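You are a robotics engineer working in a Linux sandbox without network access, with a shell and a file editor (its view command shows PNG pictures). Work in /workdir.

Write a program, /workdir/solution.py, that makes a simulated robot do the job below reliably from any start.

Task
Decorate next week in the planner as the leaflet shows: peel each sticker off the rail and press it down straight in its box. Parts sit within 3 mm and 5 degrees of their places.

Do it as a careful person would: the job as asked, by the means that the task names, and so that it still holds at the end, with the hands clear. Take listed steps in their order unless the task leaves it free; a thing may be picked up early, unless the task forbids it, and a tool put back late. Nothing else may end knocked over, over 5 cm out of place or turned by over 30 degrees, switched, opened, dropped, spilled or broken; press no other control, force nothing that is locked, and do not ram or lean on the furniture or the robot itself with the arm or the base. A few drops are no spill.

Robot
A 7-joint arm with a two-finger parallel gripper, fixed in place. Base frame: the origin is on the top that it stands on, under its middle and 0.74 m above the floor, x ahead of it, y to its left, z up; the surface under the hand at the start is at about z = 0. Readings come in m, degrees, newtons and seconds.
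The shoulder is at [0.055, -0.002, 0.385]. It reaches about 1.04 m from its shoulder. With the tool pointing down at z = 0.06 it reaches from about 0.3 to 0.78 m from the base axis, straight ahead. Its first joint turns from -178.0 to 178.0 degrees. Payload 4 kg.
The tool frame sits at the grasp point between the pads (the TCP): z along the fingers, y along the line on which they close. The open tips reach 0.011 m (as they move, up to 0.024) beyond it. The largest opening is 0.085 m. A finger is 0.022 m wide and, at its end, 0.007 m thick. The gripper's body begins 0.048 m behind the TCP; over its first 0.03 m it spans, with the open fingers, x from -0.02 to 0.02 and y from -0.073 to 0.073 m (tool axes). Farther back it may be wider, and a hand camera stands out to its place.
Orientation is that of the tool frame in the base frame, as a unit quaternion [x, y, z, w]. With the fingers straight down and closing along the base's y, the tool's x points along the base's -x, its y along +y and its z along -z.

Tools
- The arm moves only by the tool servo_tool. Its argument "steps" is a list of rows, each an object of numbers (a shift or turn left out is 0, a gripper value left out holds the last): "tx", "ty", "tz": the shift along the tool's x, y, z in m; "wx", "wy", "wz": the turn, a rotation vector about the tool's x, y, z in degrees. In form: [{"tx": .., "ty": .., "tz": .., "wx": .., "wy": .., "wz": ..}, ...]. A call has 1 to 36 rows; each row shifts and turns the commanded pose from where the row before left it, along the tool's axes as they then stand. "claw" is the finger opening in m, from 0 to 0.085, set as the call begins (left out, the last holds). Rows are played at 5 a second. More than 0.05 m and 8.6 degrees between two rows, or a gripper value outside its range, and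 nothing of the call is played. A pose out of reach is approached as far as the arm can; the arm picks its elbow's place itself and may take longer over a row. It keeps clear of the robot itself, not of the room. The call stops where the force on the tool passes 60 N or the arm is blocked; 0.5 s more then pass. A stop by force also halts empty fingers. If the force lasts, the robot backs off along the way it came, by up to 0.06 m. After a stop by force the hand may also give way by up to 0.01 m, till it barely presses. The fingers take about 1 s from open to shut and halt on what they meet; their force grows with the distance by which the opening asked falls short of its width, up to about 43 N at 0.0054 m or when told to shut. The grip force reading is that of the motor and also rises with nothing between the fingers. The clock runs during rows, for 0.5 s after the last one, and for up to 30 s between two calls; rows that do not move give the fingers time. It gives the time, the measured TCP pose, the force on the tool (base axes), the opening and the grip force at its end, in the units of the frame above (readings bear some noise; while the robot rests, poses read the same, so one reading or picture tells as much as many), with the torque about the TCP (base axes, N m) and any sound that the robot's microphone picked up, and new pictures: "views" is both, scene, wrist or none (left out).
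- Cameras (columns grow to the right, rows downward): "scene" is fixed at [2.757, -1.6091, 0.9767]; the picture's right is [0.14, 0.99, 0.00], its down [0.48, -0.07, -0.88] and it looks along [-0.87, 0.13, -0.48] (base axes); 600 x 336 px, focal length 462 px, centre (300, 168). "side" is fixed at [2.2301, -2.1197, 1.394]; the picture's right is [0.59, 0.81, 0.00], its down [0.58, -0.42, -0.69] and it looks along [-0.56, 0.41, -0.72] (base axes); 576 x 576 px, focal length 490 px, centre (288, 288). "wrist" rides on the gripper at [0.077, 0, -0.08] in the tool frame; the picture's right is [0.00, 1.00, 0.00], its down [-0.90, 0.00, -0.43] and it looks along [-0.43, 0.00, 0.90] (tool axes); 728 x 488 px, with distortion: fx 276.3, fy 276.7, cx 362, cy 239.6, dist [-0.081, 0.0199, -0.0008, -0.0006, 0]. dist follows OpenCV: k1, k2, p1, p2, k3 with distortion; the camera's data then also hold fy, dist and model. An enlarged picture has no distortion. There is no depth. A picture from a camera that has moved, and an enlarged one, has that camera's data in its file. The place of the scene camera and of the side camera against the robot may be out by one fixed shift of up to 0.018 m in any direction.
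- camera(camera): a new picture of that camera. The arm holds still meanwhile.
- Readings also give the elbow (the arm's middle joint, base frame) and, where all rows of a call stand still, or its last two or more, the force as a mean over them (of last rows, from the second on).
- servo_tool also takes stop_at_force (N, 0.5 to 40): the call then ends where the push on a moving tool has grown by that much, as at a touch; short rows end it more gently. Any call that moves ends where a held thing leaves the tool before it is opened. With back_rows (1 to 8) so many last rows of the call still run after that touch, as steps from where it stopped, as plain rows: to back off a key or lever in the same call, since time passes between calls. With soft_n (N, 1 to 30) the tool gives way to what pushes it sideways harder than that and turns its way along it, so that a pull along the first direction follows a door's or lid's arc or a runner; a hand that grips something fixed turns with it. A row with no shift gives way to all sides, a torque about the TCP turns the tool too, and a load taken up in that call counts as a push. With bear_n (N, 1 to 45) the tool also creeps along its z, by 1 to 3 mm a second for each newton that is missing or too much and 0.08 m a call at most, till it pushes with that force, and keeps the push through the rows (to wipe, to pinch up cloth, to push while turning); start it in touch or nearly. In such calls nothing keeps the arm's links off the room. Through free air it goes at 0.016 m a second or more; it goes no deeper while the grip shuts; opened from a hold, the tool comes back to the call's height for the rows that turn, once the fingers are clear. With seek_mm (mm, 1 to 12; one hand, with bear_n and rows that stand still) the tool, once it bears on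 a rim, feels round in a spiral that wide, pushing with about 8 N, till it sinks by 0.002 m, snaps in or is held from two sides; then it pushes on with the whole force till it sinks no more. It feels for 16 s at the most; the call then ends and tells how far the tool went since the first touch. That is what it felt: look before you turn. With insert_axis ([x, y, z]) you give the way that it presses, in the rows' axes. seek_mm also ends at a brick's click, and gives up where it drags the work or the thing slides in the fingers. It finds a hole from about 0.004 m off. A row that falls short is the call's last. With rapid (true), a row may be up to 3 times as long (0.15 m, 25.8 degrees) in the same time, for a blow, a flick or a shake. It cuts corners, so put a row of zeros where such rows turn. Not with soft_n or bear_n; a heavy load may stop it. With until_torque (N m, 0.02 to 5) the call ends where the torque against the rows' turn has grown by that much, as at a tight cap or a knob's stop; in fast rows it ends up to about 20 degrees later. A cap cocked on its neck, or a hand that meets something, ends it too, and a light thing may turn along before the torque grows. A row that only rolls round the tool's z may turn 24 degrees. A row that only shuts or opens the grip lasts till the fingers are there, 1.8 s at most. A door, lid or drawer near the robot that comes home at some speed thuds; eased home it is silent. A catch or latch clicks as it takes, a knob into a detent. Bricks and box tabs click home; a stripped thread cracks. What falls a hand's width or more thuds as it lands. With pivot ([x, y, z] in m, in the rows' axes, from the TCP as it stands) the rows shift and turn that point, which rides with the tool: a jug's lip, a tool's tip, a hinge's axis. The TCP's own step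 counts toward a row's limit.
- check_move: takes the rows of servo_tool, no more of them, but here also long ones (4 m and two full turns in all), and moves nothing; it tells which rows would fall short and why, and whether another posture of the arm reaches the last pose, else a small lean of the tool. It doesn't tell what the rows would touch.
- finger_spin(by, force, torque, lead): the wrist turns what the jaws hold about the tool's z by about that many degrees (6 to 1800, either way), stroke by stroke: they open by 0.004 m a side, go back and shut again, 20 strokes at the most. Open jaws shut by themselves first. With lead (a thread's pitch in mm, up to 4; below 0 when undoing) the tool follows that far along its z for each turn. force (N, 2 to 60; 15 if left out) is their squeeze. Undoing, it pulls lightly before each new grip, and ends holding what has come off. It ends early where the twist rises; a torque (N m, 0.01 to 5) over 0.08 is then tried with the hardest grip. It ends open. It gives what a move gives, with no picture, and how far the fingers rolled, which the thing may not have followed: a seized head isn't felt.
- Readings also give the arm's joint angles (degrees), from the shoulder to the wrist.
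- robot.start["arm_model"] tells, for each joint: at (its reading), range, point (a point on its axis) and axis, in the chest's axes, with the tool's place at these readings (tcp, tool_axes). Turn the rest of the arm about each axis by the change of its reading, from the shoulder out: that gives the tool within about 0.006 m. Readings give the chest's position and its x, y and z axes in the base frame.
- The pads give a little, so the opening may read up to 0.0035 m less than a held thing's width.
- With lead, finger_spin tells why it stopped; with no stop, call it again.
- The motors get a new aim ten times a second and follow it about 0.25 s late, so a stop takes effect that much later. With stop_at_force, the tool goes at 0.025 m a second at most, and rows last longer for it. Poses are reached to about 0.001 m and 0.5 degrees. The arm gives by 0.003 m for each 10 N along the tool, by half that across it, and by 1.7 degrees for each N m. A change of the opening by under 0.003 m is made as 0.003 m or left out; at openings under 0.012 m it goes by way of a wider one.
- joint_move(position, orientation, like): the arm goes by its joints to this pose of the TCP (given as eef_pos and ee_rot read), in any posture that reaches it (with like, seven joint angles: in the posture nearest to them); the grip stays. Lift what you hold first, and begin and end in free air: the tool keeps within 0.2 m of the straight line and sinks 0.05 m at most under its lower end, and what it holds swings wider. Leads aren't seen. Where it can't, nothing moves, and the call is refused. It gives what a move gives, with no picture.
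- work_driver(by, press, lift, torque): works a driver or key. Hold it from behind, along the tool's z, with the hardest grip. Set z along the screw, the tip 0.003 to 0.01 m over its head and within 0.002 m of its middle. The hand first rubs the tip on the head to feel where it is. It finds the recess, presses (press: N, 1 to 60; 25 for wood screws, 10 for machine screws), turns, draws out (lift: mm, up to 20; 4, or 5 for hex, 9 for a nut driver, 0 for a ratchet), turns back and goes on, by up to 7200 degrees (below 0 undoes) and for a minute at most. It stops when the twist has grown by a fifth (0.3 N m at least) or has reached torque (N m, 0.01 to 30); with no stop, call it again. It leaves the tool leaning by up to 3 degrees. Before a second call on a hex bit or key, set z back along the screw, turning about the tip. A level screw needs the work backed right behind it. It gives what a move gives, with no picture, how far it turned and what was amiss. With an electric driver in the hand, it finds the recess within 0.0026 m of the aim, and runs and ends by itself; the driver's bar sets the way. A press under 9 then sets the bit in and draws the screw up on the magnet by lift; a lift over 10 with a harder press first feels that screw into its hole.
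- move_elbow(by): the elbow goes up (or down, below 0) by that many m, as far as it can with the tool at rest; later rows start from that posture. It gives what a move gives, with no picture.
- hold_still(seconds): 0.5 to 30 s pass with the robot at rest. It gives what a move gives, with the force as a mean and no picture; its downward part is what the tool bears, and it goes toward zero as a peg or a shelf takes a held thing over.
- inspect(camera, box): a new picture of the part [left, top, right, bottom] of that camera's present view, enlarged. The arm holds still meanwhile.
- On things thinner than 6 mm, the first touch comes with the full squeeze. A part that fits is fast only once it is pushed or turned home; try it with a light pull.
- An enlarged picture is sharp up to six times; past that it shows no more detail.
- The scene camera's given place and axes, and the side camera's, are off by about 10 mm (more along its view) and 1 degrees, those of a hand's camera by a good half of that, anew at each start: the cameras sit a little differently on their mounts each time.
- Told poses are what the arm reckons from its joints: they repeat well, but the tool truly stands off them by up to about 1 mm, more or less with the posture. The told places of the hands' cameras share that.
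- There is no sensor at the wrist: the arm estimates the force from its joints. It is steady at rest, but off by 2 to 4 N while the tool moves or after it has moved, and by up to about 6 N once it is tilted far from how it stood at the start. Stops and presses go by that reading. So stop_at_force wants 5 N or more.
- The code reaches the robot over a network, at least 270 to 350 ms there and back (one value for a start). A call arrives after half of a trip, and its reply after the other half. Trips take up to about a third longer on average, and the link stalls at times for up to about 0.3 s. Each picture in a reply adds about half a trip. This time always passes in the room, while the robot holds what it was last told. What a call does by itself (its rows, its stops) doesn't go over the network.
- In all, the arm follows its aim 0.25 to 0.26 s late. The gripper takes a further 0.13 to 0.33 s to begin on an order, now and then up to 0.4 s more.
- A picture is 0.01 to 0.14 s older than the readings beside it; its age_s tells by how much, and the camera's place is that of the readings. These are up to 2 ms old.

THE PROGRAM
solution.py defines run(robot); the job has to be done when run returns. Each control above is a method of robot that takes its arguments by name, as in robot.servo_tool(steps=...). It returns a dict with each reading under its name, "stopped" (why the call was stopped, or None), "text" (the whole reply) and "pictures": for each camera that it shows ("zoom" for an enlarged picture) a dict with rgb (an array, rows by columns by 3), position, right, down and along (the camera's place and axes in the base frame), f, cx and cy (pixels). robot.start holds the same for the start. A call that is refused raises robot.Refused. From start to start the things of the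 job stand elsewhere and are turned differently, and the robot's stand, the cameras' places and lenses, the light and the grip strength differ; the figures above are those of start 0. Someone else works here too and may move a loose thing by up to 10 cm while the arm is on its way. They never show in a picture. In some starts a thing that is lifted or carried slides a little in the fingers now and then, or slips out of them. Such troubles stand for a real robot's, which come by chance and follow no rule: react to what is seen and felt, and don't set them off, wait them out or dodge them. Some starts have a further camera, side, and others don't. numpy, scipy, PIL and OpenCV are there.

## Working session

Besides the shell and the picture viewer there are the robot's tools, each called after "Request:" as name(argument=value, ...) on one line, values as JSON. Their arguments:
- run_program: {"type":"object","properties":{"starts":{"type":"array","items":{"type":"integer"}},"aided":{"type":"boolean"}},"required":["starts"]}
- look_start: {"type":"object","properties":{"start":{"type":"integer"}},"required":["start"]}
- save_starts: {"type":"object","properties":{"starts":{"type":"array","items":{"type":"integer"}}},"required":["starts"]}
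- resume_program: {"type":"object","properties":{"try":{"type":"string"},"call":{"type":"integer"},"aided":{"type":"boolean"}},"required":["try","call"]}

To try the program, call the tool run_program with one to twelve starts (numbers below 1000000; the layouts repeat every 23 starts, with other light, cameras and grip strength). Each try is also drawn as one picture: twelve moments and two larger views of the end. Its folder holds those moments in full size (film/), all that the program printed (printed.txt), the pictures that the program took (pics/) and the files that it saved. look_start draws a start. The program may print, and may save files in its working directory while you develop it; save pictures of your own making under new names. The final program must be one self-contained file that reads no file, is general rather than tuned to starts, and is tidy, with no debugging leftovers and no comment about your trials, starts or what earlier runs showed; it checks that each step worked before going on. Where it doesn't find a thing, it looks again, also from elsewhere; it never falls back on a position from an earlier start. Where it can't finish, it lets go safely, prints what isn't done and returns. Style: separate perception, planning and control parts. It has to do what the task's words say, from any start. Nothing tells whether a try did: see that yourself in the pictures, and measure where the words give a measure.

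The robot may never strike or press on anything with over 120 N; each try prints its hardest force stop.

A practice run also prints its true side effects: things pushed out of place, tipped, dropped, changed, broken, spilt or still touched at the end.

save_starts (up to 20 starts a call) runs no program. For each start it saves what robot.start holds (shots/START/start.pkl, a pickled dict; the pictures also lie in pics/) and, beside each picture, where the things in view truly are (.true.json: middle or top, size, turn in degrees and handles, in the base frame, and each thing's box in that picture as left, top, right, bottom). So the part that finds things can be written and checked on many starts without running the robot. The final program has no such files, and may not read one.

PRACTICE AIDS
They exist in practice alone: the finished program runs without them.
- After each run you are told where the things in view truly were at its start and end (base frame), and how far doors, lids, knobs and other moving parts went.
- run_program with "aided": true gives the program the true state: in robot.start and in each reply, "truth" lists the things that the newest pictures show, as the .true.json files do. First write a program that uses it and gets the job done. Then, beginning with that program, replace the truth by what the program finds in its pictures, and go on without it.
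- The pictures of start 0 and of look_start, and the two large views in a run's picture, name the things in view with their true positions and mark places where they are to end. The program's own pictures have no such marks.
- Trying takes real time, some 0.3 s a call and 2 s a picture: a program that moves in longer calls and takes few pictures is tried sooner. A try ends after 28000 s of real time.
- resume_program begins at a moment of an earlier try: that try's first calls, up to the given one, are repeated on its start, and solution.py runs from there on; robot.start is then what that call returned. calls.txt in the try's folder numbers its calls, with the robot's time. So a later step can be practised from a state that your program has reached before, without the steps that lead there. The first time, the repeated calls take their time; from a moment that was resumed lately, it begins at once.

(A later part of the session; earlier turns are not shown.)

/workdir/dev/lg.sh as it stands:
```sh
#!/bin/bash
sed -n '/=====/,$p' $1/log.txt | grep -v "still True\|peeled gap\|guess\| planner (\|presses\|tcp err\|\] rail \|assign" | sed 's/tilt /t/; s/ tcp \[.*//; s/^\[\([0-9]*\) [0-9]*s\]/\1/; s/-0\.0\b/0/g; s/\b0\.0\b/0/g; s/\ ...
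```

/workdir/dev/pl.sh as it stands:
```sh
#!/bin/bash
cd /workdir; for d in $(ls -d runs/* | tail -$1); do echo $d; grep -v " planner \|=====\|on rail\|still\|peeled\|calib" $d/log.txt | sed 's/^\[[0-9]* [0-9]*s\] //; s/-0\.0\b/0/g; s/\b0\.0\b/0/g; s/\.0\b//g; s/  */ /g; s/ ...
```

```bash
cd /workdir; for r in runs/022_start1 runs/022_start3 runs/022_start5 runs/022_start16; do echo $r; dev/lg.sh $r | grep -v "on rail\|REFUSED" | cut -c1-125 | head -70; done
```

```text
runs/022_start1
21 ===== blue real 72
21 plan 0/-60 side -1 35/65/88 [ 39  83   0  48 -86 -59 111]
39 laid  0.70 (0.5 0 0 | 0) TRUE (0 7.7 9 | 0) t4 z [20 38] page (-0.4 0.3 0.2 | 0.1) n111
39 C
42 open TRUE (-1 -0.3 1 | 0) t1 z [20 21]
43 away TRUE (-1 -0.3 1 | 0) t1 z [20 21]
48 lies  0.93 (-0.7 0.2 0 | -0.4) TRUE (-1 -0.3 1 | 0) t1 z [20 21] page (0.5 0.1 -0.4 | 0) n53
56 ===== yellow real 227
56 plan 0/-50 side -1 35/65/88 [ 44  80   0  49  80  67 -63]
59 TROUBLE it is not where it was on the rail
62 spot (531.8 403.4 21.1 | 179.9) true (530 402 20 | 180)
68 ===== green real 265
68 plan 0/-30 side -1 35/65/88 [ 52  75   0  52  57  84 -59]
82 laid  0.80 (-1 1.3 0 | -0.4) TRUE (-1 8.7 8 | 0) t2 z [20 37] page (-0.2 0.2 0.2 | 0) n62
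86 laid  0.73 (1 -0.8 0 | 0.8) TRUE (1 6.7 8 | 0) t0 z [20 36] page (-0.1 0.6 0.2 | 0) n63
90 laid  0.73 (0.7 -0.5 0 | -0.8) TRUE (1 6.7 8 | -1) t0 z [20 36] page (0 0.5 0.1 | 0) n62
90 D
93 away TRUE (1 -14.3 8 | -1) t15 z [20 37]
99 lies  0.57 (0.7 -7.2 0 | -0.4) TRUE (1 -16.3 1 | -1) t2 z [20 22] page (0.5 0.6 -0.1 | 0) n64
107 ===== black real 499
107 plan 0/-19 side -1 35/65/88 [ 53  76   0  48  46  93 -57]
121 laid  0.84 (-0.3 0.5 0 | 2) TRUE (-1 7.7 8 | 0) t0 z [20 36] page (-0.4 0.6 0 | 0) n42
125 laid  0.85 (0.5 -1 0 | -2) TRUE (1 5.7 8 | -2) t0 z [20 36] page (0.2 1.4 0.1 | 0.1) n39
129 laid  0.84 (-0.5 -0.5 0 | 0.4) TRUE (0 6.7 8 | 0) t0 z [20 36] page (0.2 1.5 0 | 0.2) n39
129 D
132 away TRUE (0 -1.3 0 | 0) t0 z [20 21]
136 lies  0.94 (-0.7 -0.8 0 | -0.4) TRUE (0 -1.3 0 | 0) t0 z [20 21] page (0.5 1.4 -0.2 | 0.2) n58
144 ===== teal real 995
144 plan 0/-30 side -1 35/65/88 [ 62  68   0  73  52  82 -74]
160 laid  0.81 (0.2 0.3 0 | 0) TRUE (0.5 6.7 8 | 0) t0 z [20 36] page (-0.1 1.2 0.4 | 0.2) n17
160 C
163 open TRUE (0.5 -0.3 0 | 0) t0 z [20 20]
164 away TRUE (0.5 -0.3 0 | 0) t0 z [20 20]
168 lies  0.93 (0.3 0 0 | 0) TRUE (0.5 -0.3 0 | 0) t0 z [20 20] page (0 0.9 0.4 | 0.1) n46
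176 ===== red real 1127
176 plan 0/-8 side -1 35/65/88 [ 58  71   0  57  33  97 -64]
190 laid  0.90 (-0.7 2.3 0 | -0.8) TRUE (-0.5 9.7 8 | 0) t0 z [20 36] page (0.3 1.7 -0.3 | 0.1) n47
194 laid  0.88 (-0.2 -1.3 0 | 0.8) TRUE (-1.5 5.7 8 | 1) t0 z [20 36] page (0.7 1.3 -0.3 | 0.1) n46
198 laid  0.88 (-0.3 0.5 0 | -0.4) TRUE (-0.5 8.7 8 | 0) t0 z [20 36] page (0.6 1 -0.5 | 0) n47
198 C
201 open TRUE (-2.5 6.7 0 | 1) t0 z [20 20]
202 away TRUE (-2.5 6.7 0 | 1) t0 z [20 20]
206 lies  0.98 (-2.7 6.5 0 | 0.8) TRUE (-2.5 6.7 0 | 1) t0 z [20 20] page (0.6 0.8 -0.2 | 0) n31
214 ===== pink real 1383
214 plan 0/0 side -1 35/65/88 [ 68  66   0  73  18  94 -76]
228 laid  0.70 (0.5 0.2 0 | 0) TRUE (0.5 7.7 9 | 0) t3 z [20 37] page (0.3 0.9 0 | 0) n33
228 C
231 open TRUE (0.5 0.7 0 | 0) t0 z [20 20]
232 away TRUE (0.5 0.7 0 | 0) t0 z [20 20]
236 lies  0.88 (0.5 0.7 0 | 0) TRUE (0.5 0.7 0 | 0) t0 z [20 20] page (0.3 0.3 0.1 | -0.1) n46
244 ===== brown real 1942
244 plan 0/-15 side -1 35/65/88 [ 82  63   0  84  21  88 -86]
258 laid  0.80 (-0.5 0 0 | 0) TRUE (-0.5 7.7 9 | 0) t4 z [20 37] page (-0.4 0.2 0.4 | 0) n41
258 A
261 open TRUE (0.5 8.7 3 | -1) t0 z [20 26]
263 away TRUE (0.5 7.7 1 | -1) t0 z [20 21]
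267 lies  0.90 (0.8 8 0 | -0.8) TRUE (0.5 7.7 1 | -1) t0 z [20 21] page (-0.2 0.3 0.1 | 0) n55
275 ===== yellow real 2126
275 plan 0/-50 side -1 35/65/88 [ 44  81   0  46  79  68 -61]
278 TROUBLE it is not where it was on the rail
281 spot (532 403.4 21 | 179.9) true (530 402 20 | 180)
287 ===== purple real 2168
287 plan 90/8 side 1 35/65/88 [ 43  58   0  99 -71 -44 -57]
304 laid  0.91 (7.2 1.3 0 | 1.2) TRUE (-13.8 -0.4 13 | 0) t0 z [20 46] page None
309 laid  0.95 (-2.8 -1.2 0 | -2) TRUE (-28.5 -5.2 15 | -3) t6 z [20 49] page None
313 laid  0.95 (0.7 1.2 0 | 0.4) TRUE (-26.4 -3.3 14 | -1) t3 z [20 48] page None
317 laid  0.89 (0.5 -0.5 0 | 0.4) TRUE (-26.5 -5.3 13 | -1) t0 z [20 46] page None
317 C
320 open TRUE (-11.5 -4.8 15 | -1) t22 z [20 49]
321 away TRUE (-11.5 -4.8 15 | -1) t22 z [20 49]
runs/022_start3
21 ===== blue real 70
21 plan 0/-60 side -1 35/65/88 [ 39  82   0  50 -85 -59 110]
39 laid  0.75 (-0.4 1.8 0 | -0.4) TRUE (0 9.7 8 | 0) t2 z [20 37] page (-0.1 1.7 -0.4 | 0) n110
43 laid  0.71 (-0.5 0.3 0 | 0) TRUE (0 7.7 9 | 0) t2 z [20 37] page (-0.4 0.8 0.4 | 0) n111
43 C
46 open TRUE (1 1.7 0 | 3) t0 z [20 20]
47 away TRUE (1 1.7 0 | 3) t0 z [20 20]
52 lies  0.92 (0.4 2 0 | 2.8) TRUE (1 1.7 0 | 3) t0 z [20 20] page (0.3 0.4 -0.4 | 0) n57
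60 ===== yellow real 254
60 plan 0/-50 side -1 35/65/88 [ 44  81   0  46  79  68 -61]
63 TROUBLE it is not where it was on the rail
66 spot (529.3 401.6 21.2 | 179.9) true (530 402 20 | -180)
72 ===== green real 289
72 plan 0/-30 side -1 35/65/88 [ 52  75   0  54  57  83 -60]
86 laid  0.82 (-1.3 1.8 0 | 0) TRUE (-1 8.7 9 | 0) t8 z [20 38] page (0.1 0.2 0 | 0) n61
90 laid  0.75 (-1 -0.5 0 | 0) TRUE (-1 6.7 9 | 0) t5 z [20 38] page (0.7 1.2 0.1 | 0.1) n62
90 D
93 away TRUE (0 -11.3 3 | 0) t5 z [20 25]
99 lies  0.89 (0.7 -11.5 0 | 0.8) TRUE (0 -11.3 3 | 0) t5 z [20 25] page (0.8 0.7 0.2 | 0.1) n65
107 ===== black real 466
107 plan 0/-15 side -1 35/65/88 [ 52  77   0  43  44  97 -54]
121 laid  0.87 (0.3 1.8 0 | 0.4) TRUE (0 9.7 9 | 0) t5 z [20 38] page (0.8 0.8 -0.6 | 0.1) n42
125 laid  0.86 (-1.5 -0.7 0 | 0) TRUE (-1 6.7 9 | -1) t6 z [20 38] page (1.4 1.6 0.1 | 0.3) n40
129 laid  0.86 (-1.3 -1.5 0 | -0.4) TRUE (-1.7 6 9 | -1) t3 z [20 37] page (2.2 2.8 0 | 0.5) n40
133 laid  0.87 (-1.7 -0.3 0 | 0) TRUE (-1.7 7 8 | -1) t3 z [20 37] page (3.1 3.6 0.2 | 0.7) n42
133 D
136 away TRUE (-1.8 -2 0 | -1) t0 z [20 20]
140 lies  0.93 (-2 -1.2 0 | -0.8) TRUE (-1.8 -2 0 | -1) t0 z [20 20] page (3.3 3.1 -0.2 | 0.6) n59
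148 ===== teal real 957
148 plan 0/-30 side -1 35/65/88 [ 62  68   0  73  52  82 -75]
164 laid  0.84 (0 1.5 0 | 0.4) TRUE (0.8 9.6 9 | -1) t3 z [20 37] page (3.2 2.9 -0.2 | 0.6) n16
168 laid  0.83 (-0.3 -0.2 0 | 0) TRUE (-0.3 8.6 9 | -1) t4 z [20 38] page (3.5 3.3 0.3 | 0.5) n16
168 C
171 open TRUE (0.7 3.6 1 | -1) t2 z [20 22]
172 away TRUE (0.7 3.6 1 | -1) t2 z [20 22]
176 lies  0.94 (0.7 1.8 0 | -0.8) TRUE (0.7 3.6 1 | -1) t2 z [20 22] page (3.7 3.1 0.3 | 0.5) n47
184 ===== red real 1472
184 plan 0/-8 side -1 35/65/88 [ 58  71   0  58  33  97 -64]
195 TROUBLE the planner is not where it was
200 spot (526 398.7 21 | -179.5) true (526 399 20 | -179)
202 plan 0/-8 side -1 35/65/88 [ 64  53   0  77  19  70 -71]
208 laid  0.90 (0.2 2.3 0 | 0.4) TRUE (-0.2 7.8 9 | -1) t4 z [20 37] page (0.2 0.7 -0.7 | 0) n47
212 laid  0.88 (-0.5 -0.5 0 | -0.4) TRUE (-1.2 5.9 9 | -1) t5 z [20 38] page (0 0.7 0.1 | 0) n46
212 C
215 open TRUE (-0.5 -12.2 9 | -1) t22 z [20 39]
216 away TRUE (-0.5 -12.2 9 | -1) t22 z [20 39]
221 spot (525.6 398.1 20.9 | -179.5) true (526 399 20 | -179)
223 plan 0/-8 side -1 35/65/88 [ 64  53   0  77  19  70 -71]
229 laid  0.89 (1.6 1.5 0 | 0) TRUE (0.8 7.8 9 | -1) t4 z [20 37] page (0.2 1.2 -0.2 | 0) n46
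233 laid  0.88 (-0.5 -0.2 0 | -0.8) TRUE (-0.2 5.8 8 | 0) t1 z [20 37] page (0.7 1.1 -0.2 | 0.1) n46
233 C
236 open TRUE (-0.3 -2.2 0 | -1) t0 z [20 20]
237 away TRUE (-0.3 -2.2 0 | -1) t0 z [20 20]
241 lies  0.97 (-0.2 -0.5 0 | -0.4) TRUE (-0.3 -2.2 0 | -1) t0 z [20 20] page (0.6 0.7 -0.3 | 0.1) n35
249 ===== pink real 2429
249 plan 0/0 side -1 35/65/88 [ 69  65   0  76  18  92 -76]
263 laid  0.73 (0.4 1.8 0 | 0) TRUE (0.8 8.2 9 | 0) t7 z [20 38] page (0.3 0.6 -0.2 | 0.1) n37
267 laid  0.72 (0.8 -0.5 0 | 0.8) TRUE (0.7 6.2 9 | 0) t5 z [20 38] page (0.4 1 -0.5 | 0.1) n37
267 C
270 open TRUE (1.6 0.2 0 | 1) t1 z [20 21]
271 away TRUE (1.6 0.2 0 | 1) t1 z [20 21]
275 lies  0.89 (1 1 0 | 1.2) TRUE (1.6 0.2 0 | 1) t1 z [20 21] page (0.3 1.2 -0.1 | 0.1) n46
283 ===== brown real 3160
283 plan 0/-15 side -1 35/65/88 [ 82  62   0  86  21  86 -87]
297 laid  0.82 (0 2.3 0 | 0) TRUE (-0.2 9.2 9 | 0) t6 z [20 38] page (-0.4 0.7 1.8 | 0.2) n41
301 laid  0.78 (-1.2 -2 0 | -0.4) TRUE (-1.5 4.7 9 | 0) t4 z [20 38] page (0.7 1.5 0.3 | -0.2) n40
305 laid  0.78 (-0.8 0.3 0 | 0.4) TRUE (-1.5 6.7 8 | 1) t0 z [20 36] page (1 1.4 -0.4 | -0.2) n40
305 A
308 open TRUE (-1.5 2.7 10 | 1) t28 z [20 41]
310 away TRUE (-1.5 -1.3 0 | 1) t0 z [20 21]
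runs/022_start5
25 ===== blue real 94
25 plan 0/30 side 1 35/65/88 [-92  60   0 101 -28  77  99]
40 laid  0.81 (-1 1 0 | 0) TRUE (-1 7.7 9 | 0) t2 z [20 37] page (0 -0.7 -0.3 | 0.1) n34
44 laid  0.81 (0 -0.5 0 | 0.4) TRUE (0 6.7 9 | 0) t3 z [20 37] page (0.1 -0.4 -0.3 | 0.1) n34
44 A
47 open TRUE (0 3.7 10 | 0) t27 z [20 41]
49 away TRUE (0 -0.3 0 | 0) t0 z [20 20]
53 lies  0.95 (0.3 -0.2 0 | 0.4) TRUE (0 -0.3 0 | 0) t0 z [20 20] page (0 -0.4 0.2 | 0) n65
61 ===== yellow real 287
61 plan 0/0 side 1 35/65/88 [-68  61   0  87 -18  86  78]
75 laid  0.91 (-1 0.3 0 | 0) TRUE (-1 7.7 9 | 0) t7 z [20 38] page (0.3 0.3 0.1 | 0) n45
75 C
78 open TRUE (-1 -0.3 0 | 0) t0 z [20 20]
79 away TRUE (-1 -0.3 0 | 0) t0 z [20 20]
83 lies  0.96 (-0.8 0.2 0 | 0) TRUE (-1 -0.3 0 | 0) t0 z [20 20] page (0.2 0 -0.1 | 0.1) n48
91 ===== green real 412
91 plan 0/0 side 1 35/65/88 [-54  68   0  66 -29  94  65]
105 laid  0.89 (-1 1.3 0 | 0) TRUE (-1 8.7 9 | 1) t6 z [20 38] page (0 -0.2 -0.2 | 0.2) n42
109 laid  0.86 (0.5 -0.7 0 | 0) TRUE (0 6.7 9 | 0) t5 z [20 38] page (-0.4 0.1 0 | 0) n40
109 B
111 open TRUE (0 3.7 8 | 0) t7 z [20 37]
113 away TRUE (0 -0.3 2 | 0) t7 z [20 24]
117 lies  0.90 (0.8 -1 0 | -0.4) TRUE (0 -0.3 2 | 0) t7 z [20 24] page (-0.6 0.2 -0.3 | 0) n47
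125 ===== black real 585
125 plan 0/8 side 1 35/65/88 [-52  69   0  63 -37  92  63]
139 laid  0.88 (-0.2 1.7 0 | 0) TRUE (0 8.7 9 | 0) t5 z [20 38] page (0.2 -0.1 0 | 0) n42
143 laid  0.87 (0.5 -0.7 0 | 0) TRUE (1 6.7 9 | 0) t4 z [20 37] page (-0.6 0.6 0.3 | 0.1) n41
143 C
146 open TRUE (0 -1.3 0 | 0) t0 z [20 20]
147 away TRUE (0 -1.3 0 | 0) t0 z [20 20]
151 lies  0.94 (0.5 -1.3 0 | -0.4) TRUE (0 -1.3 0 | 0) t0 z [20 20] page (-1.2 0.7 -0.1 | 0.1) n54
159 ===== teal real 755
159 plan 0/8 side 1 35/65/88 [-48  74   0  50 -40  96  55]
173 laid  0.88 (-0.2 1 0 | -0.8) TRUE (-0.5 7.7 9 | 0) t7 z [20 38] page (-1 1.5 -0.2 | 0.1) n29
173 A
176 open TRUE (-0.5 4.7 8 | 0) t6 z [20 36]
178 away TRUE (-0.5 0.7 0 | 0) t0 z [20 21]
182 lies  0.96 (0 1 0 | 0.4) TRUE (-0.5 0.7 0 | 0) t0 z [20 21] page (-1 1.6 -0.1 | 0.1) n24
190 ===== red real 1214
190 plan 0/30 side 1 35/65/88 [-50  69   0  68 -59  78  68]
204 laid  0.86 (0 1.2 0 | 0.4) TRUE (-0.5 8.7 8 | 0) t0 z [20 36] page (-1 -0.3 0 | 0.1) n15
208 laid  0.86 (-0.5 -1.2 0 | -0.8) TRUE (0.5 5.7 8 | 0) t0 z [20 36] page (-1.1 0.4 -0.1 | 0.2) n15
212 laid  0.86 (1.8 -1.9 0 | 1.6) TRUE (2.1 13.6 8 | 2) t0 z [20 36] page (-1.9 7.3 -1.9 | -0.7) n14
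216 laid  0.86 (0.8 -0.7 0 | 1.2) TRUE (1.1 15.6 8 | 0) t0 z [20 36] page (-2.1 7.8 -2.1 | -0.8) n14
216 D
219 away TRUE (1 17.6 0 | 1) t0 z [20 21]
223 lies  0.91 (1.6 13.6 0 | 0.8) TRUE (1 17.6 0 | 1) t0 z [20 21] page (-2.7 -2.2 0.3 | -0.4) n41
231 ===== pink real 1491
231 plan 0/38 side 1 35/65/88 [-41  80   0  42 -68  74  52]
247 laid  0.80 (1.3 2.4 0 | 2) TRUE (0.2 11.2 8 | 1) t0 z [20 36] page (-1.8 -1.9 -0.2 | -0.4) n38
251 laid  0.69 (-0.2 -5.7 0 | -1.6) TRUE (-0.7 7.2 8 | -1) t0 z [20 36] page (-2.2 2.2 0.1 | -0.7) n21
255 laid  0.74 (0 1 0 | 0.8) TRUE (-0.9 14.2 8 | 1) t0 z [20 36] page (-2.4 2.2 0.1 | -0.7) n20
255 D
258 away TRUE (-0.7 6.2 0 | 0) t0 z [20 20]
265 lies  0.88 (0.5 -2 0 | -1.2) TRUE (-0.7 6.2 0 | 0) t0 z [20 20] page (-2.9 2.9 0 | 0.4) n16
273 ===== brown real 1722
273 plan 0/50 side 1 35/65/88 [ -38   80    0   49   96  -63 -118]
281 still False 0.23
281 TROUBLE it has moved
287 spot (515.6 -356 21.7 | -0.7) true (517 -355 20 | -1)
294 ===== brown real 1782
294 plan 0/50 side 1 35/65/88 [ -38   80    0   48   97  -63 -119]
299 TROUBLE it is not where it was on the rail
302 spot (515.3 -356 22.4 | -0.7) true (517 -355 20 | -1)
309 ===== purple real 1828
309 plan -90/-14 side 1 18/60/66 [-99  69  -0 125 -71  67 100]
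329 laid  0.86 (-6 0.3 0 | 0.4) TRUE (4.4 -1.5 12 | 0) t0 z [20 44] page None
334 laid  0.82 (-1 -0.8 0 | 0) TRUE (17 -0.5 12 | 1) t0 z [20 44] page None
338 laid  0.81 (0.3 -0.5 0 | -0.4) TRUE (19 -0.5 12 | 1) t0 z [20 44] page None
338 C
runs/022_start16
23 ===== blue real 92
23 plan 0/-19 side -1 26/65/88 [-23  64   1 135 127 -54  98]
23 TROUBLE there is no free way for the arm
25 spot (519.6 46.8 21.1 | -0.1) true (520 48 20 | 0)
32 ===== yellow real 119
32 plan 0/-23 side -1 35/65/88 [-13  55   0 125 131 -58  75]
32 TROUBLE there is no free way for the arm
34 spot (520 46.7 20.7 | -0.1) true (520 48 20 | 0)
41 ===== green real 145
41 plan 0/0 side 1 35/65/88 [-15  54   0 118 -69  58  81]
56 laid  0.82 (0 -1 0 | -0.4) TRUE (0 5.7 8 | 0) t0 z [20 36] page (0.8 0.6 0.3 | 0.1) n47
56 D
59 away TRUE (0 -1.3 0 | 0) t0 z [20 20]
63 lies  0.88 (0 -1.2 0 | 0) TRUE (0 -1.3 0 | 0) t0 z [20 20] page (0.8 0.5 0 | 0) n61
71 ===== black real 268
71 plan 0/0 side 1 35/65/88 [-13  56   0 107 -66  61  71]
85 laid  0.87 (-1 1.2 0 | -0.8) TRUE (-1 7.7 8 | 0) t0 z [20 36] page (0.8 0.7 0.2 | 0) n51
89 laid  0.86 (0.8 -1 0 | 0.4) TRUE (1 5.7 8 | 0) t0 z [20 36] page (0.8 0.5 -0.1 | 0) n51
93 laid  0.87 (0.3 -1.5 0 | 0.8) TRUE (0 5.7 8 | 0) t0 z [20 36] page (0.7 0.5 0.1 | 0) n51
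97 laid  0.86 (-0.5 0.3 0 | -0.4) TRUE (0 6.7 8 | -1) t0 z [20 36] page (0.6 0.6 0.3 | 0) n51
97 A
100 open TRUE (-1 3.7 8 | 0) t5 z [20 36]
102 away TRUE (-1 -0.3 0 | 0) t0 z [20 20]
108 lies  0.92 (-1 0 0 | -0.4) TRUE (-1 -0.3 0 | 0) t0 z [20 20] page (0.8 0.6 0 | 0) n58
116 ===== teal real 535
116 plan 0/-15 side -1 35/65/88 [ -9  65   0  76 131 -79  45]
132 laid  0.83 (0.5 -0.5 0 | 0) TRUE (0.5 6.7 8 | 0) t0 z [20 36] page (0.4 -0.7 0.3 | 0.1) n18
132 D
135 away TRUE (-0.5 -13.3 7 | -1) t16 z [20 35]
137 TROUBLE there is no free way for the arm
142 spot (520.9 45.3 20.6 | 0) true (520 47 20 | 0)
146 lies  0.93 (-0.7 -13.2 0 | -1.2) TRUE (-0.5 -13.3 2 | 0) t5 z [20 24] page (-0.9 -0.6 0.1 | 0) n30
154 ===== red real 698
154 plan 0/0 side 1 35/65/88 [-10  63   0  81 -60  68  51]
170 laid  0.88 (0 -1.5 0 | 0) TRUE (0.5 6.7 8 | 0) t0 z [20 36] page (-0.5 0.2 -0.1 | 0) n21
174 laid  0.88 (-0.2 -1.7 0 | -0.8) TRUE (0.8 3.8 8 | -1) t0 z [20 36] page (-0.4 1.7 0.1 | 0.4) n20
178 laid  0.88 (0 -0.3 0 | 0) TRUE (0.8 6.8 8 | 0) t0 z [20 36] page (-0.4 2 -0.1 | 0.5) n21
178 D
181 away TRUE (0.5 0.7 1 | 1) t1 z [20 21]
185 lies  0.94 (0.2 -0.5 0 | 0) TRUE (0.5 0.7 1 | 1) t1 z [20 21] page (-0.6 1.4 -0.1 | 0.2) n54
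193 ===== pink real 1230
193 plan 0/8 side 1 35/65/88 [ -8  75   0  48 -61  70  33]
207 laid  0.75 (-0.5 0.3 0 | -0.8) TRUE (-0.5 7.7 8 | 0) t0 z [20 36] page (-0.6 0.9 0 | 0.2) n46
207 D
210 away TRUE (-0.5 0.7 0 | 0) t0 z [20 20]
214 lies  0.85 (-0.2 0 0 | -0.4) TRUE (-0.5 0.7 0 | 0) t0 z [20 20] page (-1 0.8 0.2 | 0.2) n55
222 ===== brown real 1371
222 plan 0/15 side 1 35/65/88 [ -8  79   0  38 -63  67  29]
236 laid  0.81 (0.4 2.3 0 | 0) TRUE (-0.5 8.7 8 | 0) t0 z [20 36] page (-0.5 0.1 -0.1 | 0.3) n43
240 laid  0.76 (-1 -1.8 0 | -0.8) TRUE (-0.3 6.2 8 | -1) t0 z [20 36] page (-0.5 -0.3 0.2 | 0.4) n41
244 laid  0.76 (0 0 0 | 0.4) TRUE (-0.5 6.7 8 | 1) t0 z [20 36] page (-0.8 0 0 | 0.3) n42
244 D
247 away TRUE (-0.4 0.2 0 | 0) t0 z [20 21]
255 lies  0.85 (-0.2 -0.5 0 | 0.8) TRUE (-0.4 0.2 0 | 0) t0 z [20 21] page (-1.1 -0.5 -0.1 | 0.4) n49
263 ===== blue real 2630
263 plan 0/-19 side -1 26/65/88 [-24  64   1 135 127 -53  97]
263 TROUBLE there is no free way for the arm
266 spot (520.3 45.1 20.6 | 0.5) true (520 47 20 | 1)
270 ===== yellow real 2655
270 plan 0/-23 side -1 35/65/88 [ -14   55    0  125  -49   58 -104]
286 laid  0.84 (1 0.3 0 | 0) TRUE (0.3 7.9 8 | -1) t0 z [20 36] page (-0.5 -1.1 0.2 | 0.2) n19
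286 B
288 open TRUE (0.2 4.9 8 | -1) t5 z [20 36]
290 away TRUE (0.2 0.9 0 | -1) t0 z [20 20]
294 lies  0.96 (0.7 0.8 0 | -0.8) TRUE (0.2 0.9 0 | -1) t0 z [20 20] page (-0.4 -1.3 0.1 | 0.2) n32
302 ===== purple real 3705
302 plan None None
302 TROUBLE the arm has no way to carry it
305 spot (520.8 44.4 20.9 | 0.7) true (520 46 20 | 1)
309 ===== orange real 3728
```

```bash
cd /workdir; dev/pl.sh 4 | cut -c1-110; cat dev/v1.py
```

```text
runs/024_start28
EXP 0
plan 0/8 side 1 tilts 35/65/88 [-53 69 0 63 -37 92 63]
touch box 0.1 -0.1 0 [-0.3 0.8 -0.1] (1.5 14.5 21.8 | 0) t65 z0-44 0.0003
p0 box 0.3 0 0 [0.3 0.5 0.2] (2.5 13.5 21.8 | 0) t62 z0-43 0.0003
p1 box 0.3 -0.1 0 [2.2 0.7 0.1] (3.5 12.5 20.8 | 0) t58 z0-41 0.0003
p2 box 0.2 0.2 0 [2.3 0.3 0.3] (4.5 10.5 19.8 | 0) t54 z0-40 0.0003
p3 box 0.4 0.1 0 [3.8 0.3 0.3] (5.5 9.5 17.8 | 0) t49 z0-37 0.0003
p4 box 0.3 -0.1 0 [5 0.2 1.2] (6.5 8.5 16.8 | 0) t45 z0-35 0.0003
p5 box 0.3 -0.1 0 [6.5 0.1 0.7] (7.5 7.5 14.8 | 0) t39 z0-31 0.0003
p6 box 0.4 0 0 [6.8 0.2 -0.4] (8.5 6.5 13.8 | 0) t32 z0-27 0.0003
p7 box 0.3 0 0 [7.6 0.2 0.4] (9.5 5.5 11.8 | 0) t26 z0-24 0.0003
p8 box 0.2 0.1 0 [7.5 -0.1 -0.1] (9.5 5.5 9.8 | 0) t10 z0-20 0.0003
p9 box 0.1 0.2 0 [10.3 1 0.7] (11.5 5.5 7.8 | 0) t4 z0-16 0.0003
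p10 box 0.2 0 0 [10.3 0.5 0.7] (11.5 6.5 7.8 | 0) t1 z0-16 0.0003
p11 box 0.5 0 0 [12.2 -0.2 0.5] (12.5 6.5 7.8 | 0) t1 z0-16 0.0003
p12 box 0.3 -0.3 0 [12.4 0.4 0.2] (12.5 7.5 7.8 | 0) t0 z0-16 0.0003
p13 box 0.4 -0.5 0 [13.9 0.2 0.3] (13.5 8.5 7.8 | 0) t0 z0-17 0.0003
press box 0.1 -0.4 0 [14.4 0.8 -0.6] (13.5 8.5 7.8 | 0) t0 z0-16 0.0003
up1 box 0.2 -0.4 0 [14.6 0.5 0.8] (13.5 8.5 8.8 | 0) t4 z0-17 0.0003
drag2_0 box 0.4 -0.5 0 [14.7 0.5 0.3] (15.5 8.5 8.8 | 0) t5 z0-18 0.0003
drag4_0 box 0.4 -0.4 0 [18.7 0.4 0.9] (17.5 8.5 7.8 | 0) t0 z0-16 0.0003
drag4_-2 box 0.3 -0.4 0 [18 0.2 0.6] (17.5 8.5 7.8 | 0) t0 z0-16 0.0003
drag4_-4 box 0.5 -1.2 -0.1 [18.2 -0.7 0.8] (17.5 7.5 7.8 | 0) t0 z0-16 0.0003
drag4_-2 box 0.2 -0.6 0 [18.1 -3.4 0.8] (17.5 4.5 7.8 | 0) t0 z0-16 0.0003
drag4_0 box 0.1 0.8 0.1 [17.6 -2 1.1] (17.5 6.5 7.8 | 0) t0 z0-16 0.0003
open5 box 0.2 0.3 0.1 [18.6 3.1 -0.3] (18.5 9.5 7.8 | 0) t0 z0-16 0.0048
open7 box 0.2 0.4 0.1 [18.7 3 -0.1] (18.5 9.5 7.8 | 0) t0 z0-16 0.006
open9 box 0.2 0.4 0.1 [18.6 3 -0.2] (18.5 8.5 7.8 | 0) t0 z0-16 0.0081
open13 box 0.2 0.4 0.1 [18.6 3 -0.2] (18.5 7.5 6.8 | 0) t0 z0-15 0.0132
end real 345
runs/024_start5
EXP 1
plan 0/8 side 1 tilts 35/65/88 [-52 69 0 63 -37 92 63]
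touch box 0.1 0.6 0.1 [0.2 0.7 -0.1] (0.4 14 21.8 | -0.8) t65 z0-45
p0 box 0 0.5 0.1 [-0.5 -0.7 0.1] (0.4 13 21.8 | -0.8) t61 z0-44
p1 box 0.3 0.9 0.1 [-0.4 -1 0.9] (0.4 11 20.8 | -0.8) t61 z0-43
p2 box 0 0.6 0.1 [-0.4 -1.5 0.1] (0.4 9 19.8 | -0.8) t54 z0-40
p3 box 0 0.9 0.1 [-0.5 -2.5 -0.3] (0.4 6 18.8 | -0.8) t49 z0-38
p4 box 0.1 1 0.1 [-0.1 -3.4 -0.1] (0.4 5 16.8 | -0.8) t44 z0-35
p5 box 0 0.9 0.1 [-0.5 -4.6 0.2] (0.4 2 15.8 | -0.8) t39 z0-32
p6 box 0.2 0.8 0.1 [-0.5 -4.7 0.1] (0.4 1 13.8 | -0.8) t33 z0-28
p7 box 0.2 1 0.1 [-0.9 -5.7 0.3] (0.4 0 11.8 | -0.8) t28 z0-25
p8 box 0.1 0.8 0.1 [-0.7 -6.8 1 ] (0.4 -2 10.8 | -0.8) t23 z0-22
p9 box 0 0.6 0.1 [-0.5 -7.4 0 ] (0.4 -3 7.8 | -0.8) t4 z0-16
p10 box 0.1 0.5 0 [-0.7 -8.1 0.5] (0.4 -3 7.8 | 0.2) t5 z0-17
p11 box 0 0.3 0.1 [-0.2 -8.9 -0 ] (0.4 -2 7.8 | 0.2) t3 z0-17
p12 box 0.2 0 0 [-0 -8.9 1 ] (0.4 -2 8.8 | 0.2) t3 z0-17
p13 box 0.3 -0.1 0 [-0 -9.5 1.1] (0.4 -1 8.8 | 0.2) t3 z0-17
press box 0 -0.3 0 [0.5 -9.4 -0.8] (0.4 -1 7.8 | 0.2) t2 z0-17
up1 box 0 -0.2 0 [-0.7 -11.1 -0.5] (-0.6 -3 7.8 | 0.2) t1 z0-17
drag2_0 box 0.1 0 0 [2 -11 -0.3] (2.4 -3 7.8 | 0.2) t1 z0-17
drag4_0 box 0.2 0.1 0 [3.2 -10.9 -0.3] (3.4 -3 7.8 | 0.2) t1 z0-16
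drag4_-2 box 0 -0.1 0 [3.9 -11 -0.1] (3.4 -3 7.8 | 0.2) t0 z0-16
drag4_-4 box 0 -0.1 0.1 [4.4 -14.9 0 ] (3.4 -7 7.8 | 0.2) t0 z0-16
drag4_-2 box 0.2 -0.1 0.1 [3.4 -12.3 -0.1] (3.4 -4 7.8 | 0.2) t0 z0-16
drag4_0 box 0.3 0.3 0.1 [3.3 -11.8 0.1] (4.4 2 7.8 | 0.2) t0 z0-16
open5 box 0.3 0.4 0.1 [3.5 -7.7 -0.2] (3.4 0 10.8 | 0.2) t17 z0-22 0.0037
open7 box 0.3 0.3 0.1 [3.6 -7.8 0 ] (3.4 0 10.8 | 0.2) t20 z0-22 0.006
open9 box 0.3 0.3 0.1 [3.6 -7.8 -0.1] (3.4 -1 10.8 | 0.2) t22 z0-22 0.008
open13 box 0.3 0.3 0.1 [3.6 -7.8 -0.1] (3.4 -2 10.8 | 0.2) t26 z0-21 0.0131
end real 325
runs/024_start51
EXP 3
plan 0/8 side 1 tilts 35/65/88 [-53 69 0 63 -38 91 62]
touch box -1.7 1.6 -0.1 [-0.1 0.4 0 ] (0.6 17.7 21 | -0.2) t59 z0-42
p0 box -1.7 1.3 -0.1 [-0.7 0.3 -0.3] (-0.3 15.7 20 | -0.2) t57 z0-41
p1 box -1.3 1.4 -0.1 [-0.7 0.1 0.6] (-0.3 13.7 20 | -0.2) t55 z0-40
p2 box -1.4 1.4 -0.1 [-0.3 0.5 0.7] (-0.3 12.7 19 | -0.2) t50 z0-38
p3 box -1.5 1.5 -0.1 [-0.8 0.5 0.4] (-0.3 11.7 17 | -0.2) t45 z0-35
p4 box -1.5 1.2 -0.1 [-0.6 0.5 0.8] (-0.2 9.7 16 | -0.2) t41 z0-32
p5 box -1.4 1.4 -0.1 [-1 0.7 0.6] (-0.2 8.7 15 | -0.2) t36 z0-29
p6 box -1.3 1.4 -0.1 [-0.3 0.7 0 ] (0.8 7.7 13 | -0.2) t30 z0-25
p7 box -1.3 1.6 -0.1 [-0.1 0.6 0.6] (0.8 7.7 11 | -0.2) t20 z0-22
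p8 box -1.2 1.7 -0.1 [-0.7 0.7 0.3] (0.8 6.7 9 | -0.2) t5 z0-18
p9 box -1.2 1.7 -0.1 [-0.4 1.3 1.5] (0.8 6.7 7 | -0.2) t2 z0-15
p10 box -1.4 1.8 -0.2 [-0 1.5 1 ] (0.8 7.7 8 | -0.2) t0 z0-15
p11 box -1.4 2 -0.1 [0.4 1.7 0.8] (0.8 8.7 8 | -0.2) t0 z0-16
p12 box -1.5 2.4 -0.1 [-0.8 -0.2 1.2] (-0.2 6.7 8 | -0.2) t0 z0-16
p13 box -1.3 2.3 -0.1 [-1 -0.8 0.6] (-0.2 6.7 8 | -0.2) t0 z0-16
drag0_-2 box -1.1 2.4 -0.1 [-0.7 -0.9 0.5] (-0.2 6.7 8 | -0.2) t0 z0-16
drag0_-4 box -1.2 2.4 -0.1 [-0.2 -1.1 0.3] (-0.2 6.7 8 | -0.2) t0 z0-16
drag0_-8 box -1.2 -6.1 -1 [0.5 -9.6 -0 ] (-0.1 -2.3 8 | -0.2) t0 z0-16
drag0_-4 box -1.3 -6.7 -1.1 [-0.4 -6.1 -0.3] (-0.1 1.7 8 | -0.2) t2 z0-17
drag0_0 box -1.7 -9.7 -1.3 [-0.2 -0.7 -1.2] (-0.2 7.7 8 | -0.2) t0 z0-16
drag0_4 box -1.9 -10.1 -1.4 [0.8 4.1 0.1] (0.7 11.7 9 | -0.2) t7 z0-18
drag0_0 box -1.9 -9.9 -1.4 [1.2 -0.4 0.6] (1.8 7.7 9 | -0.2) t4 z0-18
open5 box -1.9 -10 -1.4 [1.2 -0.3 0.5] (1.8 5.7 11 | -0.2) t23 z0-22 0.0048
open7 box -1.9 -10.6 -1.4 [1.2 -0.3 0.4] (1.8 5.7 11 | -0.2) t24 z0-22 0.006
open9 box -1.9 -10 -1.4 [1.2 -0.3 0.4] (1.8 5.7 11 | -0.2) t26 z0-22 0.0085
open13 box -1.9 -10 -1.4 [1.2 -0.3 0.4] (1.8 4.7 10 | 0.8) t24 z0-21 0.0133
end real 360
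runs/024_start74
EXP 2
plan 0/8 side 1 tilts 35/65/88 [-52 69 0 63 -37 92 63]
STOP servo_tool stopped in row 11: the held thing left the tool; the commanded pose is now the measured on [0.
touch box 0.4 0.3 0 [0.4 0.5 -0.2] (-0.1 12.2 22.8 | 0.2) t65 z1-45
p0 box 0.3 0.7 0 [-0.2 0.9 0.1] (-1.1 11.2 21.8 | 0.2) t64 z0-44
p1 box 0.5 0.4 0 [-0.3 1.9 0.5] (-1.1 11.2 20.8 | 0.2) t56 z0-43
p2 box 0.5 0.4 0 [0.1 2.8 0.2] (-0.1 11.2 19.8 | 0.2) t56 z0-40
p3 box 0.5 0.5 0 [-0.2 3.1 0.7] (-1.1 10.2 18.8 | 0.2) t50 z0-38
p4 box 0.4 0.3 0 [0.1 4.5 -0.4] (-0.1 10.2 16.8 | 0.2) t44 z0-35
p5 box 0.6 0.3 0 [0.2 4.6 -0.5] (-1.1 10.2 15.8 | 0.2) t39 z0-31
p6 box 0.4 0.5 0 [0.3 6.4 -0.1] (-0.1 11.2 13.8 | 0.2) t34 z0-28
p7 box 0.5 0.3 0 [0.2 6.5 -0.1] (-1.1 10.2 11.8 | 0.2) t28 z0-24
p8 box 0.3 0 0 [0.4 8 -0.2] (-0.1 11.2 9.8 | 0.2) t20 z0-21
p9 box 0.4 0.2 0 [0.1 8.4 -0.5] (-1.1 11.2 7.8 | 0.2) t4 z0-16
p10 box 0.5 0.4 0 [0.1 8.2 0.6] (-0.1 12.2 7.8 | 0.2) t4 z0-17
p11 box 0.6 0.2 0 [0.5 9.3 -0.4] (-1.1 15.2 7.8 | 0.2) t2 z0-16
p12 box 0.2 0 0 [0.3 10.1 -0.6] (-0.1 16.2 7.8 | 0.2) t0 z0-16
p13 box 0.3 -0.1 0 [-0.3 11.5 0.3] (-1.1 18.2 8.8 | 0.2) t4 z0-17
press box 0.3 -0.1 0 [0.6 11.7 -2.2] (-1.1 18.2 7.8 | 0.2) t1 z0-17
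up1 box 0.3 -0.2 0 [0.5 11.8 -0.4] (-1.1 18.2 8.8 | 0.2) t4 z0-18
drag2_0 box 0 -0.1 0 [0.8 11.5 -0.9] (1.9 18.2 8.8 | 0.2) t4 z0-18
drag4_0 box 0.1 0.1 0 [4 11.5 -0.5] (2.9 18.2 7.8 | 0.2) t0 z0-16
drag4_-2 box 0.1 0 0 [4.4 8.9 -0.4] (2.9 16.2 7.8 | 0.2) t0 z0-16
drag4_-4 box 0.1 0.1 0 [3.9 7.8 -0.2] (2.9 14.2 7.8 | 0.2) t0 z0-16
drag4_-2 box 0.2 0.1 0 [3.9 7.9 -0.1] (2.9 14.2 7.8 | 0.2) t0 z0-16
TROUBLE the arm does not reach a pose
Traceback (most recent call last):
 File "solution.py", line 1577, in run
 try: _run2(robot)
 ~~~~~^^^^^^^
 File "solution.py", line 1568, in run
 h.move([mv(x, y, 1) @ Q]); probe(job, s, 'drag%d_%d' % (x, y), P)
 ~~~~~~^^^^^^^^^^^^^^^^^^^
 File "solution.py", line 1086, in move
 raise Trouble("the arm does not reach a pose")
<run_path>.Trouble: the arm does not reach a pose

end real 312

import random
def _release(self, sticker, plan, place):
    h, hold = self.hand, plan.hold
    rnd = random.Random(str(np.round(self.page[:2, 3], 3)) + sticker.box.name)
    var = rnd.choice(['A', 'A', 'B', 'C', 'C', 'D', 'D'])
    log('VARIANT', var)
    away, above = plan.leaving(place)
    if var != 'B': h.press(hold.pose(place, plan.end_tilt), 10)
    if var in 'AB':
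        h.grip(0.013); snap(self, sticker, 'open'); h.move([away], 0.002)
    elif var == 'C':
        h.grip(0.048 if plan.end_tilt > 80 else 0.013); snap(self, sticker, 'open')
        if plan.end_tilt > 80: above = hold.pose(place, plan.end_tilt, 0, 0.06)
        else: h.move([away], 0.002)
    elif var == 'D':
        h.move([away], 0.004, claw=0.013)
    snap(self, sticker, 'away')
    h.move([above])
Job.release = _release
_dp = Hold.dab_points
Hold.dab_points = lambda s: _dp(s)[::2]
```

```bash
cd /workdir; cat dev/ld.py dev/t20.py dev/mont.py; ls runs/022_start1/*.pkl runs/022_start5/*.pkl | xargs -n1 basename | tr '\n' ' '
```

```text
import glob,pickle,sys,os,time
for _f in sorted(glob.glob('/workdir/src/[a-y]_*.py')): exec(compile(open(_f).read(),_f,'exec'))
np.set_printoptions(precision=4, suppress=True, linewidth=170)
def loadv(path,mount=None,opening=0.0):
    d=pickle.load(open(path,'rb'))
    tool=frame(Rotation.from_quat(d['ee_rot']).as_matrix(),d['eef_pos'])
    v=View(d['pic'],mount,tool,d.get('gap',opening)); v.truth=d.get('truth'); return v
def show(ims,cols=3,w=600,name='a'):
    out=[]
    for im in ims:
        im=np.clip(im,0,255).astype(np.uint8)
        if im.ndim==2: im=np.dstack([im]*3)
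        out.append(cv2.resize(im,(w,max(1,int(im.shape[0]*w/im.shape[1]))),interpolation=cv2.INTER_AREA if w<im.shape[1] else cv2.INTER_LINEAR))
    h=max(i.shape[0] for i in out); out=[cv2.copyMakeBorder(i,0,h-i.shape[0]+2,0,2,0) for i in out]
    while len(out)%cols: out.append(out[0]*0)
    cv2.imwrite(f'/workdir/pics/{name}.png',np.vstack([np.hstack(out[i:i+cols]) for i in range(0,len(out),cols)])[:,:,::-1])
BX={b.name:b for b in BOXES}
def loadk(path):
    d=pickle.load(open(path,'rb')); d['pic']['rgb']=cv2.imdecode(d['pic']['rgb'],1)
    m=Mount(); m.values=d['mount']; v=View(d['pic'],m,d['tool'],d['opening'])
    if 'sticker' in d:
        s=d['sticker']; d['sticker']=Sticker(s['size'],s['place'],s['look'].astype(np.float32),BX.get(s['box']))
    if 'filled' in d: d['filled']=[BX[n] for n in d['filled']]
    return v,d
def fmt(T): return 'None' if T is None else '(%.1f %.1f %.1f | %.1f)' % (*(T[:3, 3] * 1000), yaw_of(T))
import json
_CAM=frame(np.column_stack([(0,1,0),(-0.9026,0,-0.4305),(-0.4305,0,0.9026)]),(0.077,0,-0.08))
def loadp(path,mount,opening=0.0):
    j=json.load(open(path+'.json')); j['rgb']=cv2.imread(path+'.png')[:,:,::-1]
    m=Mount(); m.values=mount
    v=View(j,m); return View(j,m,v.told@inverse(_CAM),opening)
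def overlay(v,P,marks=None):
    im=v.rgb.copy(); im[v.clear==0]=im[v.clear==0]*0.6+np.array([90,0,0])
    if marks is not None:
        for p,n in zip(v.pixels(apply(P,marks.points)),marks.normals): cv2.circle(im,tuple(np.round(p).astype(int)),2,(0,200,0) if n[0] else (255,0,255),-1)
    return im
exec(open('ld.py').read())
v,d=loadk(sys.argv[1])
im=v.rgb.copy(); im[v.clear==0]=im[v.clear==0]*0.6+np.array([90,0,0])
s=d['sticker']; P=d['place'] if 'place' in d else d['page']@s.box.place
c=v.pixels(apply(P,[(x*s.size[0]/2,y*s.size[1]/2,0) for x,y in((-1,-1),(1,-1),(1,1),(-1,1))]))
cv2.polylines(im,[np.round(c).astype(np.int32)],True,(0,255,0),1)
show([im],1,900)
import sys,cv2,numpy as np
d=sys.argv[1]; cols=int(sys.argv[2]); w=int(sys.argv[3]); ims=[]
for n in sys.argv[4:]:
    im=cv2.imread(f'{d}/{n}.png')
    if im is None: continue
    im=cv2.resize(im,(w,int(im.shape[0]*w/im.shape[1])),interpolation=cv2.INTER_AREA); cv2.putText(im,n.split('/')[-1],(4,16),0,0.55,(0,0,255),2); ims.append(im)
h=max(i.shape[0] for i in ims)
ims=[cv2.copyMakeBorder(i,0,h-i.shape[0],0,0,0) for i in ims]
while len(ims)%cols: ims.append(ims[0]*0)
cv2.imwrite('/workdir/pics/a.png',np.vstack([np.hstack(ims[i:i+cols]) for i in range(0,len(ims),cols)]))
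003_spot.pkl 017_leaflet.pkl 019_rail.pkl 021_rail.pkl 026_onrail.pkl 031_still.pkl 039_laid.pkl 048_lies.pkl 056_lies.pkl 059_onrail.pkl 062_spot.pkl 066_rail.pkl 068_rail.pkl 071_onrail.pkl 074_still.pkl 082_laid.pkl 086_laid.pkl 090_laid.pkl 099_lies.pkl 107_lies.pkl 110_onrail.pkl 113_still.pkl 121_laid.pkl 125_laid.pkl 129_laid.pkl 136_lies.pkl 144_lies.pkl 147_onrail.pkl 152_still.pkl 160_laid.pkl 168_lies.pkl 176_lies.pkl 179_onrail.pkl 182_still.pkl 190_laid.pkl 194_laid.pkl 198_laid.pkl 206_lies.pkl 214_lies.pkl 217_onrail.pkl 220_still.pkl 228_laid.pkl 236_lies.pkl 244_lies.pkl 247_onrail.pkl 250_still.pkl 258_laid.pkl 267_lies.pkl 275_lies.pkl 278_onrail.pkl 281_spot.pkl 285_rail.pkl 287_rail.pkl 290_onrail.pkl 294_still.pkl 304_laid.pkl 309_laid.pkl 313_laid.pkl 317_laid.pkl 003_spot.pkl 019_leaflet.pkl 023_rail.pkl 025_rail.pkl 029_onrail.pkl 032_still.pkl 040_laid.pkl 044_laid.pkl 053_lies.pkl 061_lies.pkl 064_onrail.pkl 067_still.pkl 075_laid.pkl 083_lies.pkl 091_lies.pkl 094_onrail.pkl 097_still.pkl 105_laid.pkl 109_laid.pkl 117_lies.pkl 125_lies.pkl 128_onrail.pkl 131_still.pkl 139_laid.pkl 143_laid.pkl 151_lies.pkl 159_lies.pkl 162_onrail.pkl 165_still.pkl 173_laid.pkl 182_lies.pkl 190_lies.pkl 193_onrail.pkl 196_still.pkl 204_laid.pkl 208_laid.pkl 212_laid.pkl 216_laid.pkl 223_lies.pkl 231_lies.pkl 234_onrail.pkl 239_still.pkl 247_laid.pkl 251_laid.pkl 255_laid.pkl 265_lies.pkl 273_lies.pkl 276_onrail.pkl 281_still.pkl 287_spot.pkl 291_rail.pkl 294_rail.pkl 299_onrail.pkl 302_spot.pkl 306_rail.pkl 309_rail.pkl 313_onrail.pkl 318_still.pkl 329_laid.pkl 334_laid.pkl 338_laid.pkl 349_lies.pkl 359_lies.pkl 362_spot.pkl 366_rail.pkl 369_rail.pkl 371_rail.pkl 375_rail.pkl 378_rail.pkl 380_spot.pkl 384_rail.pkl 387_rail.pkl 389_rail.pkl 393_rail.pkl 396_rail.pkl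 398_spot.pkl 402_rail.pkl 405_rail.pkl 407_rail.pkl 411_rail.pkl 414_rail.pkl 
```

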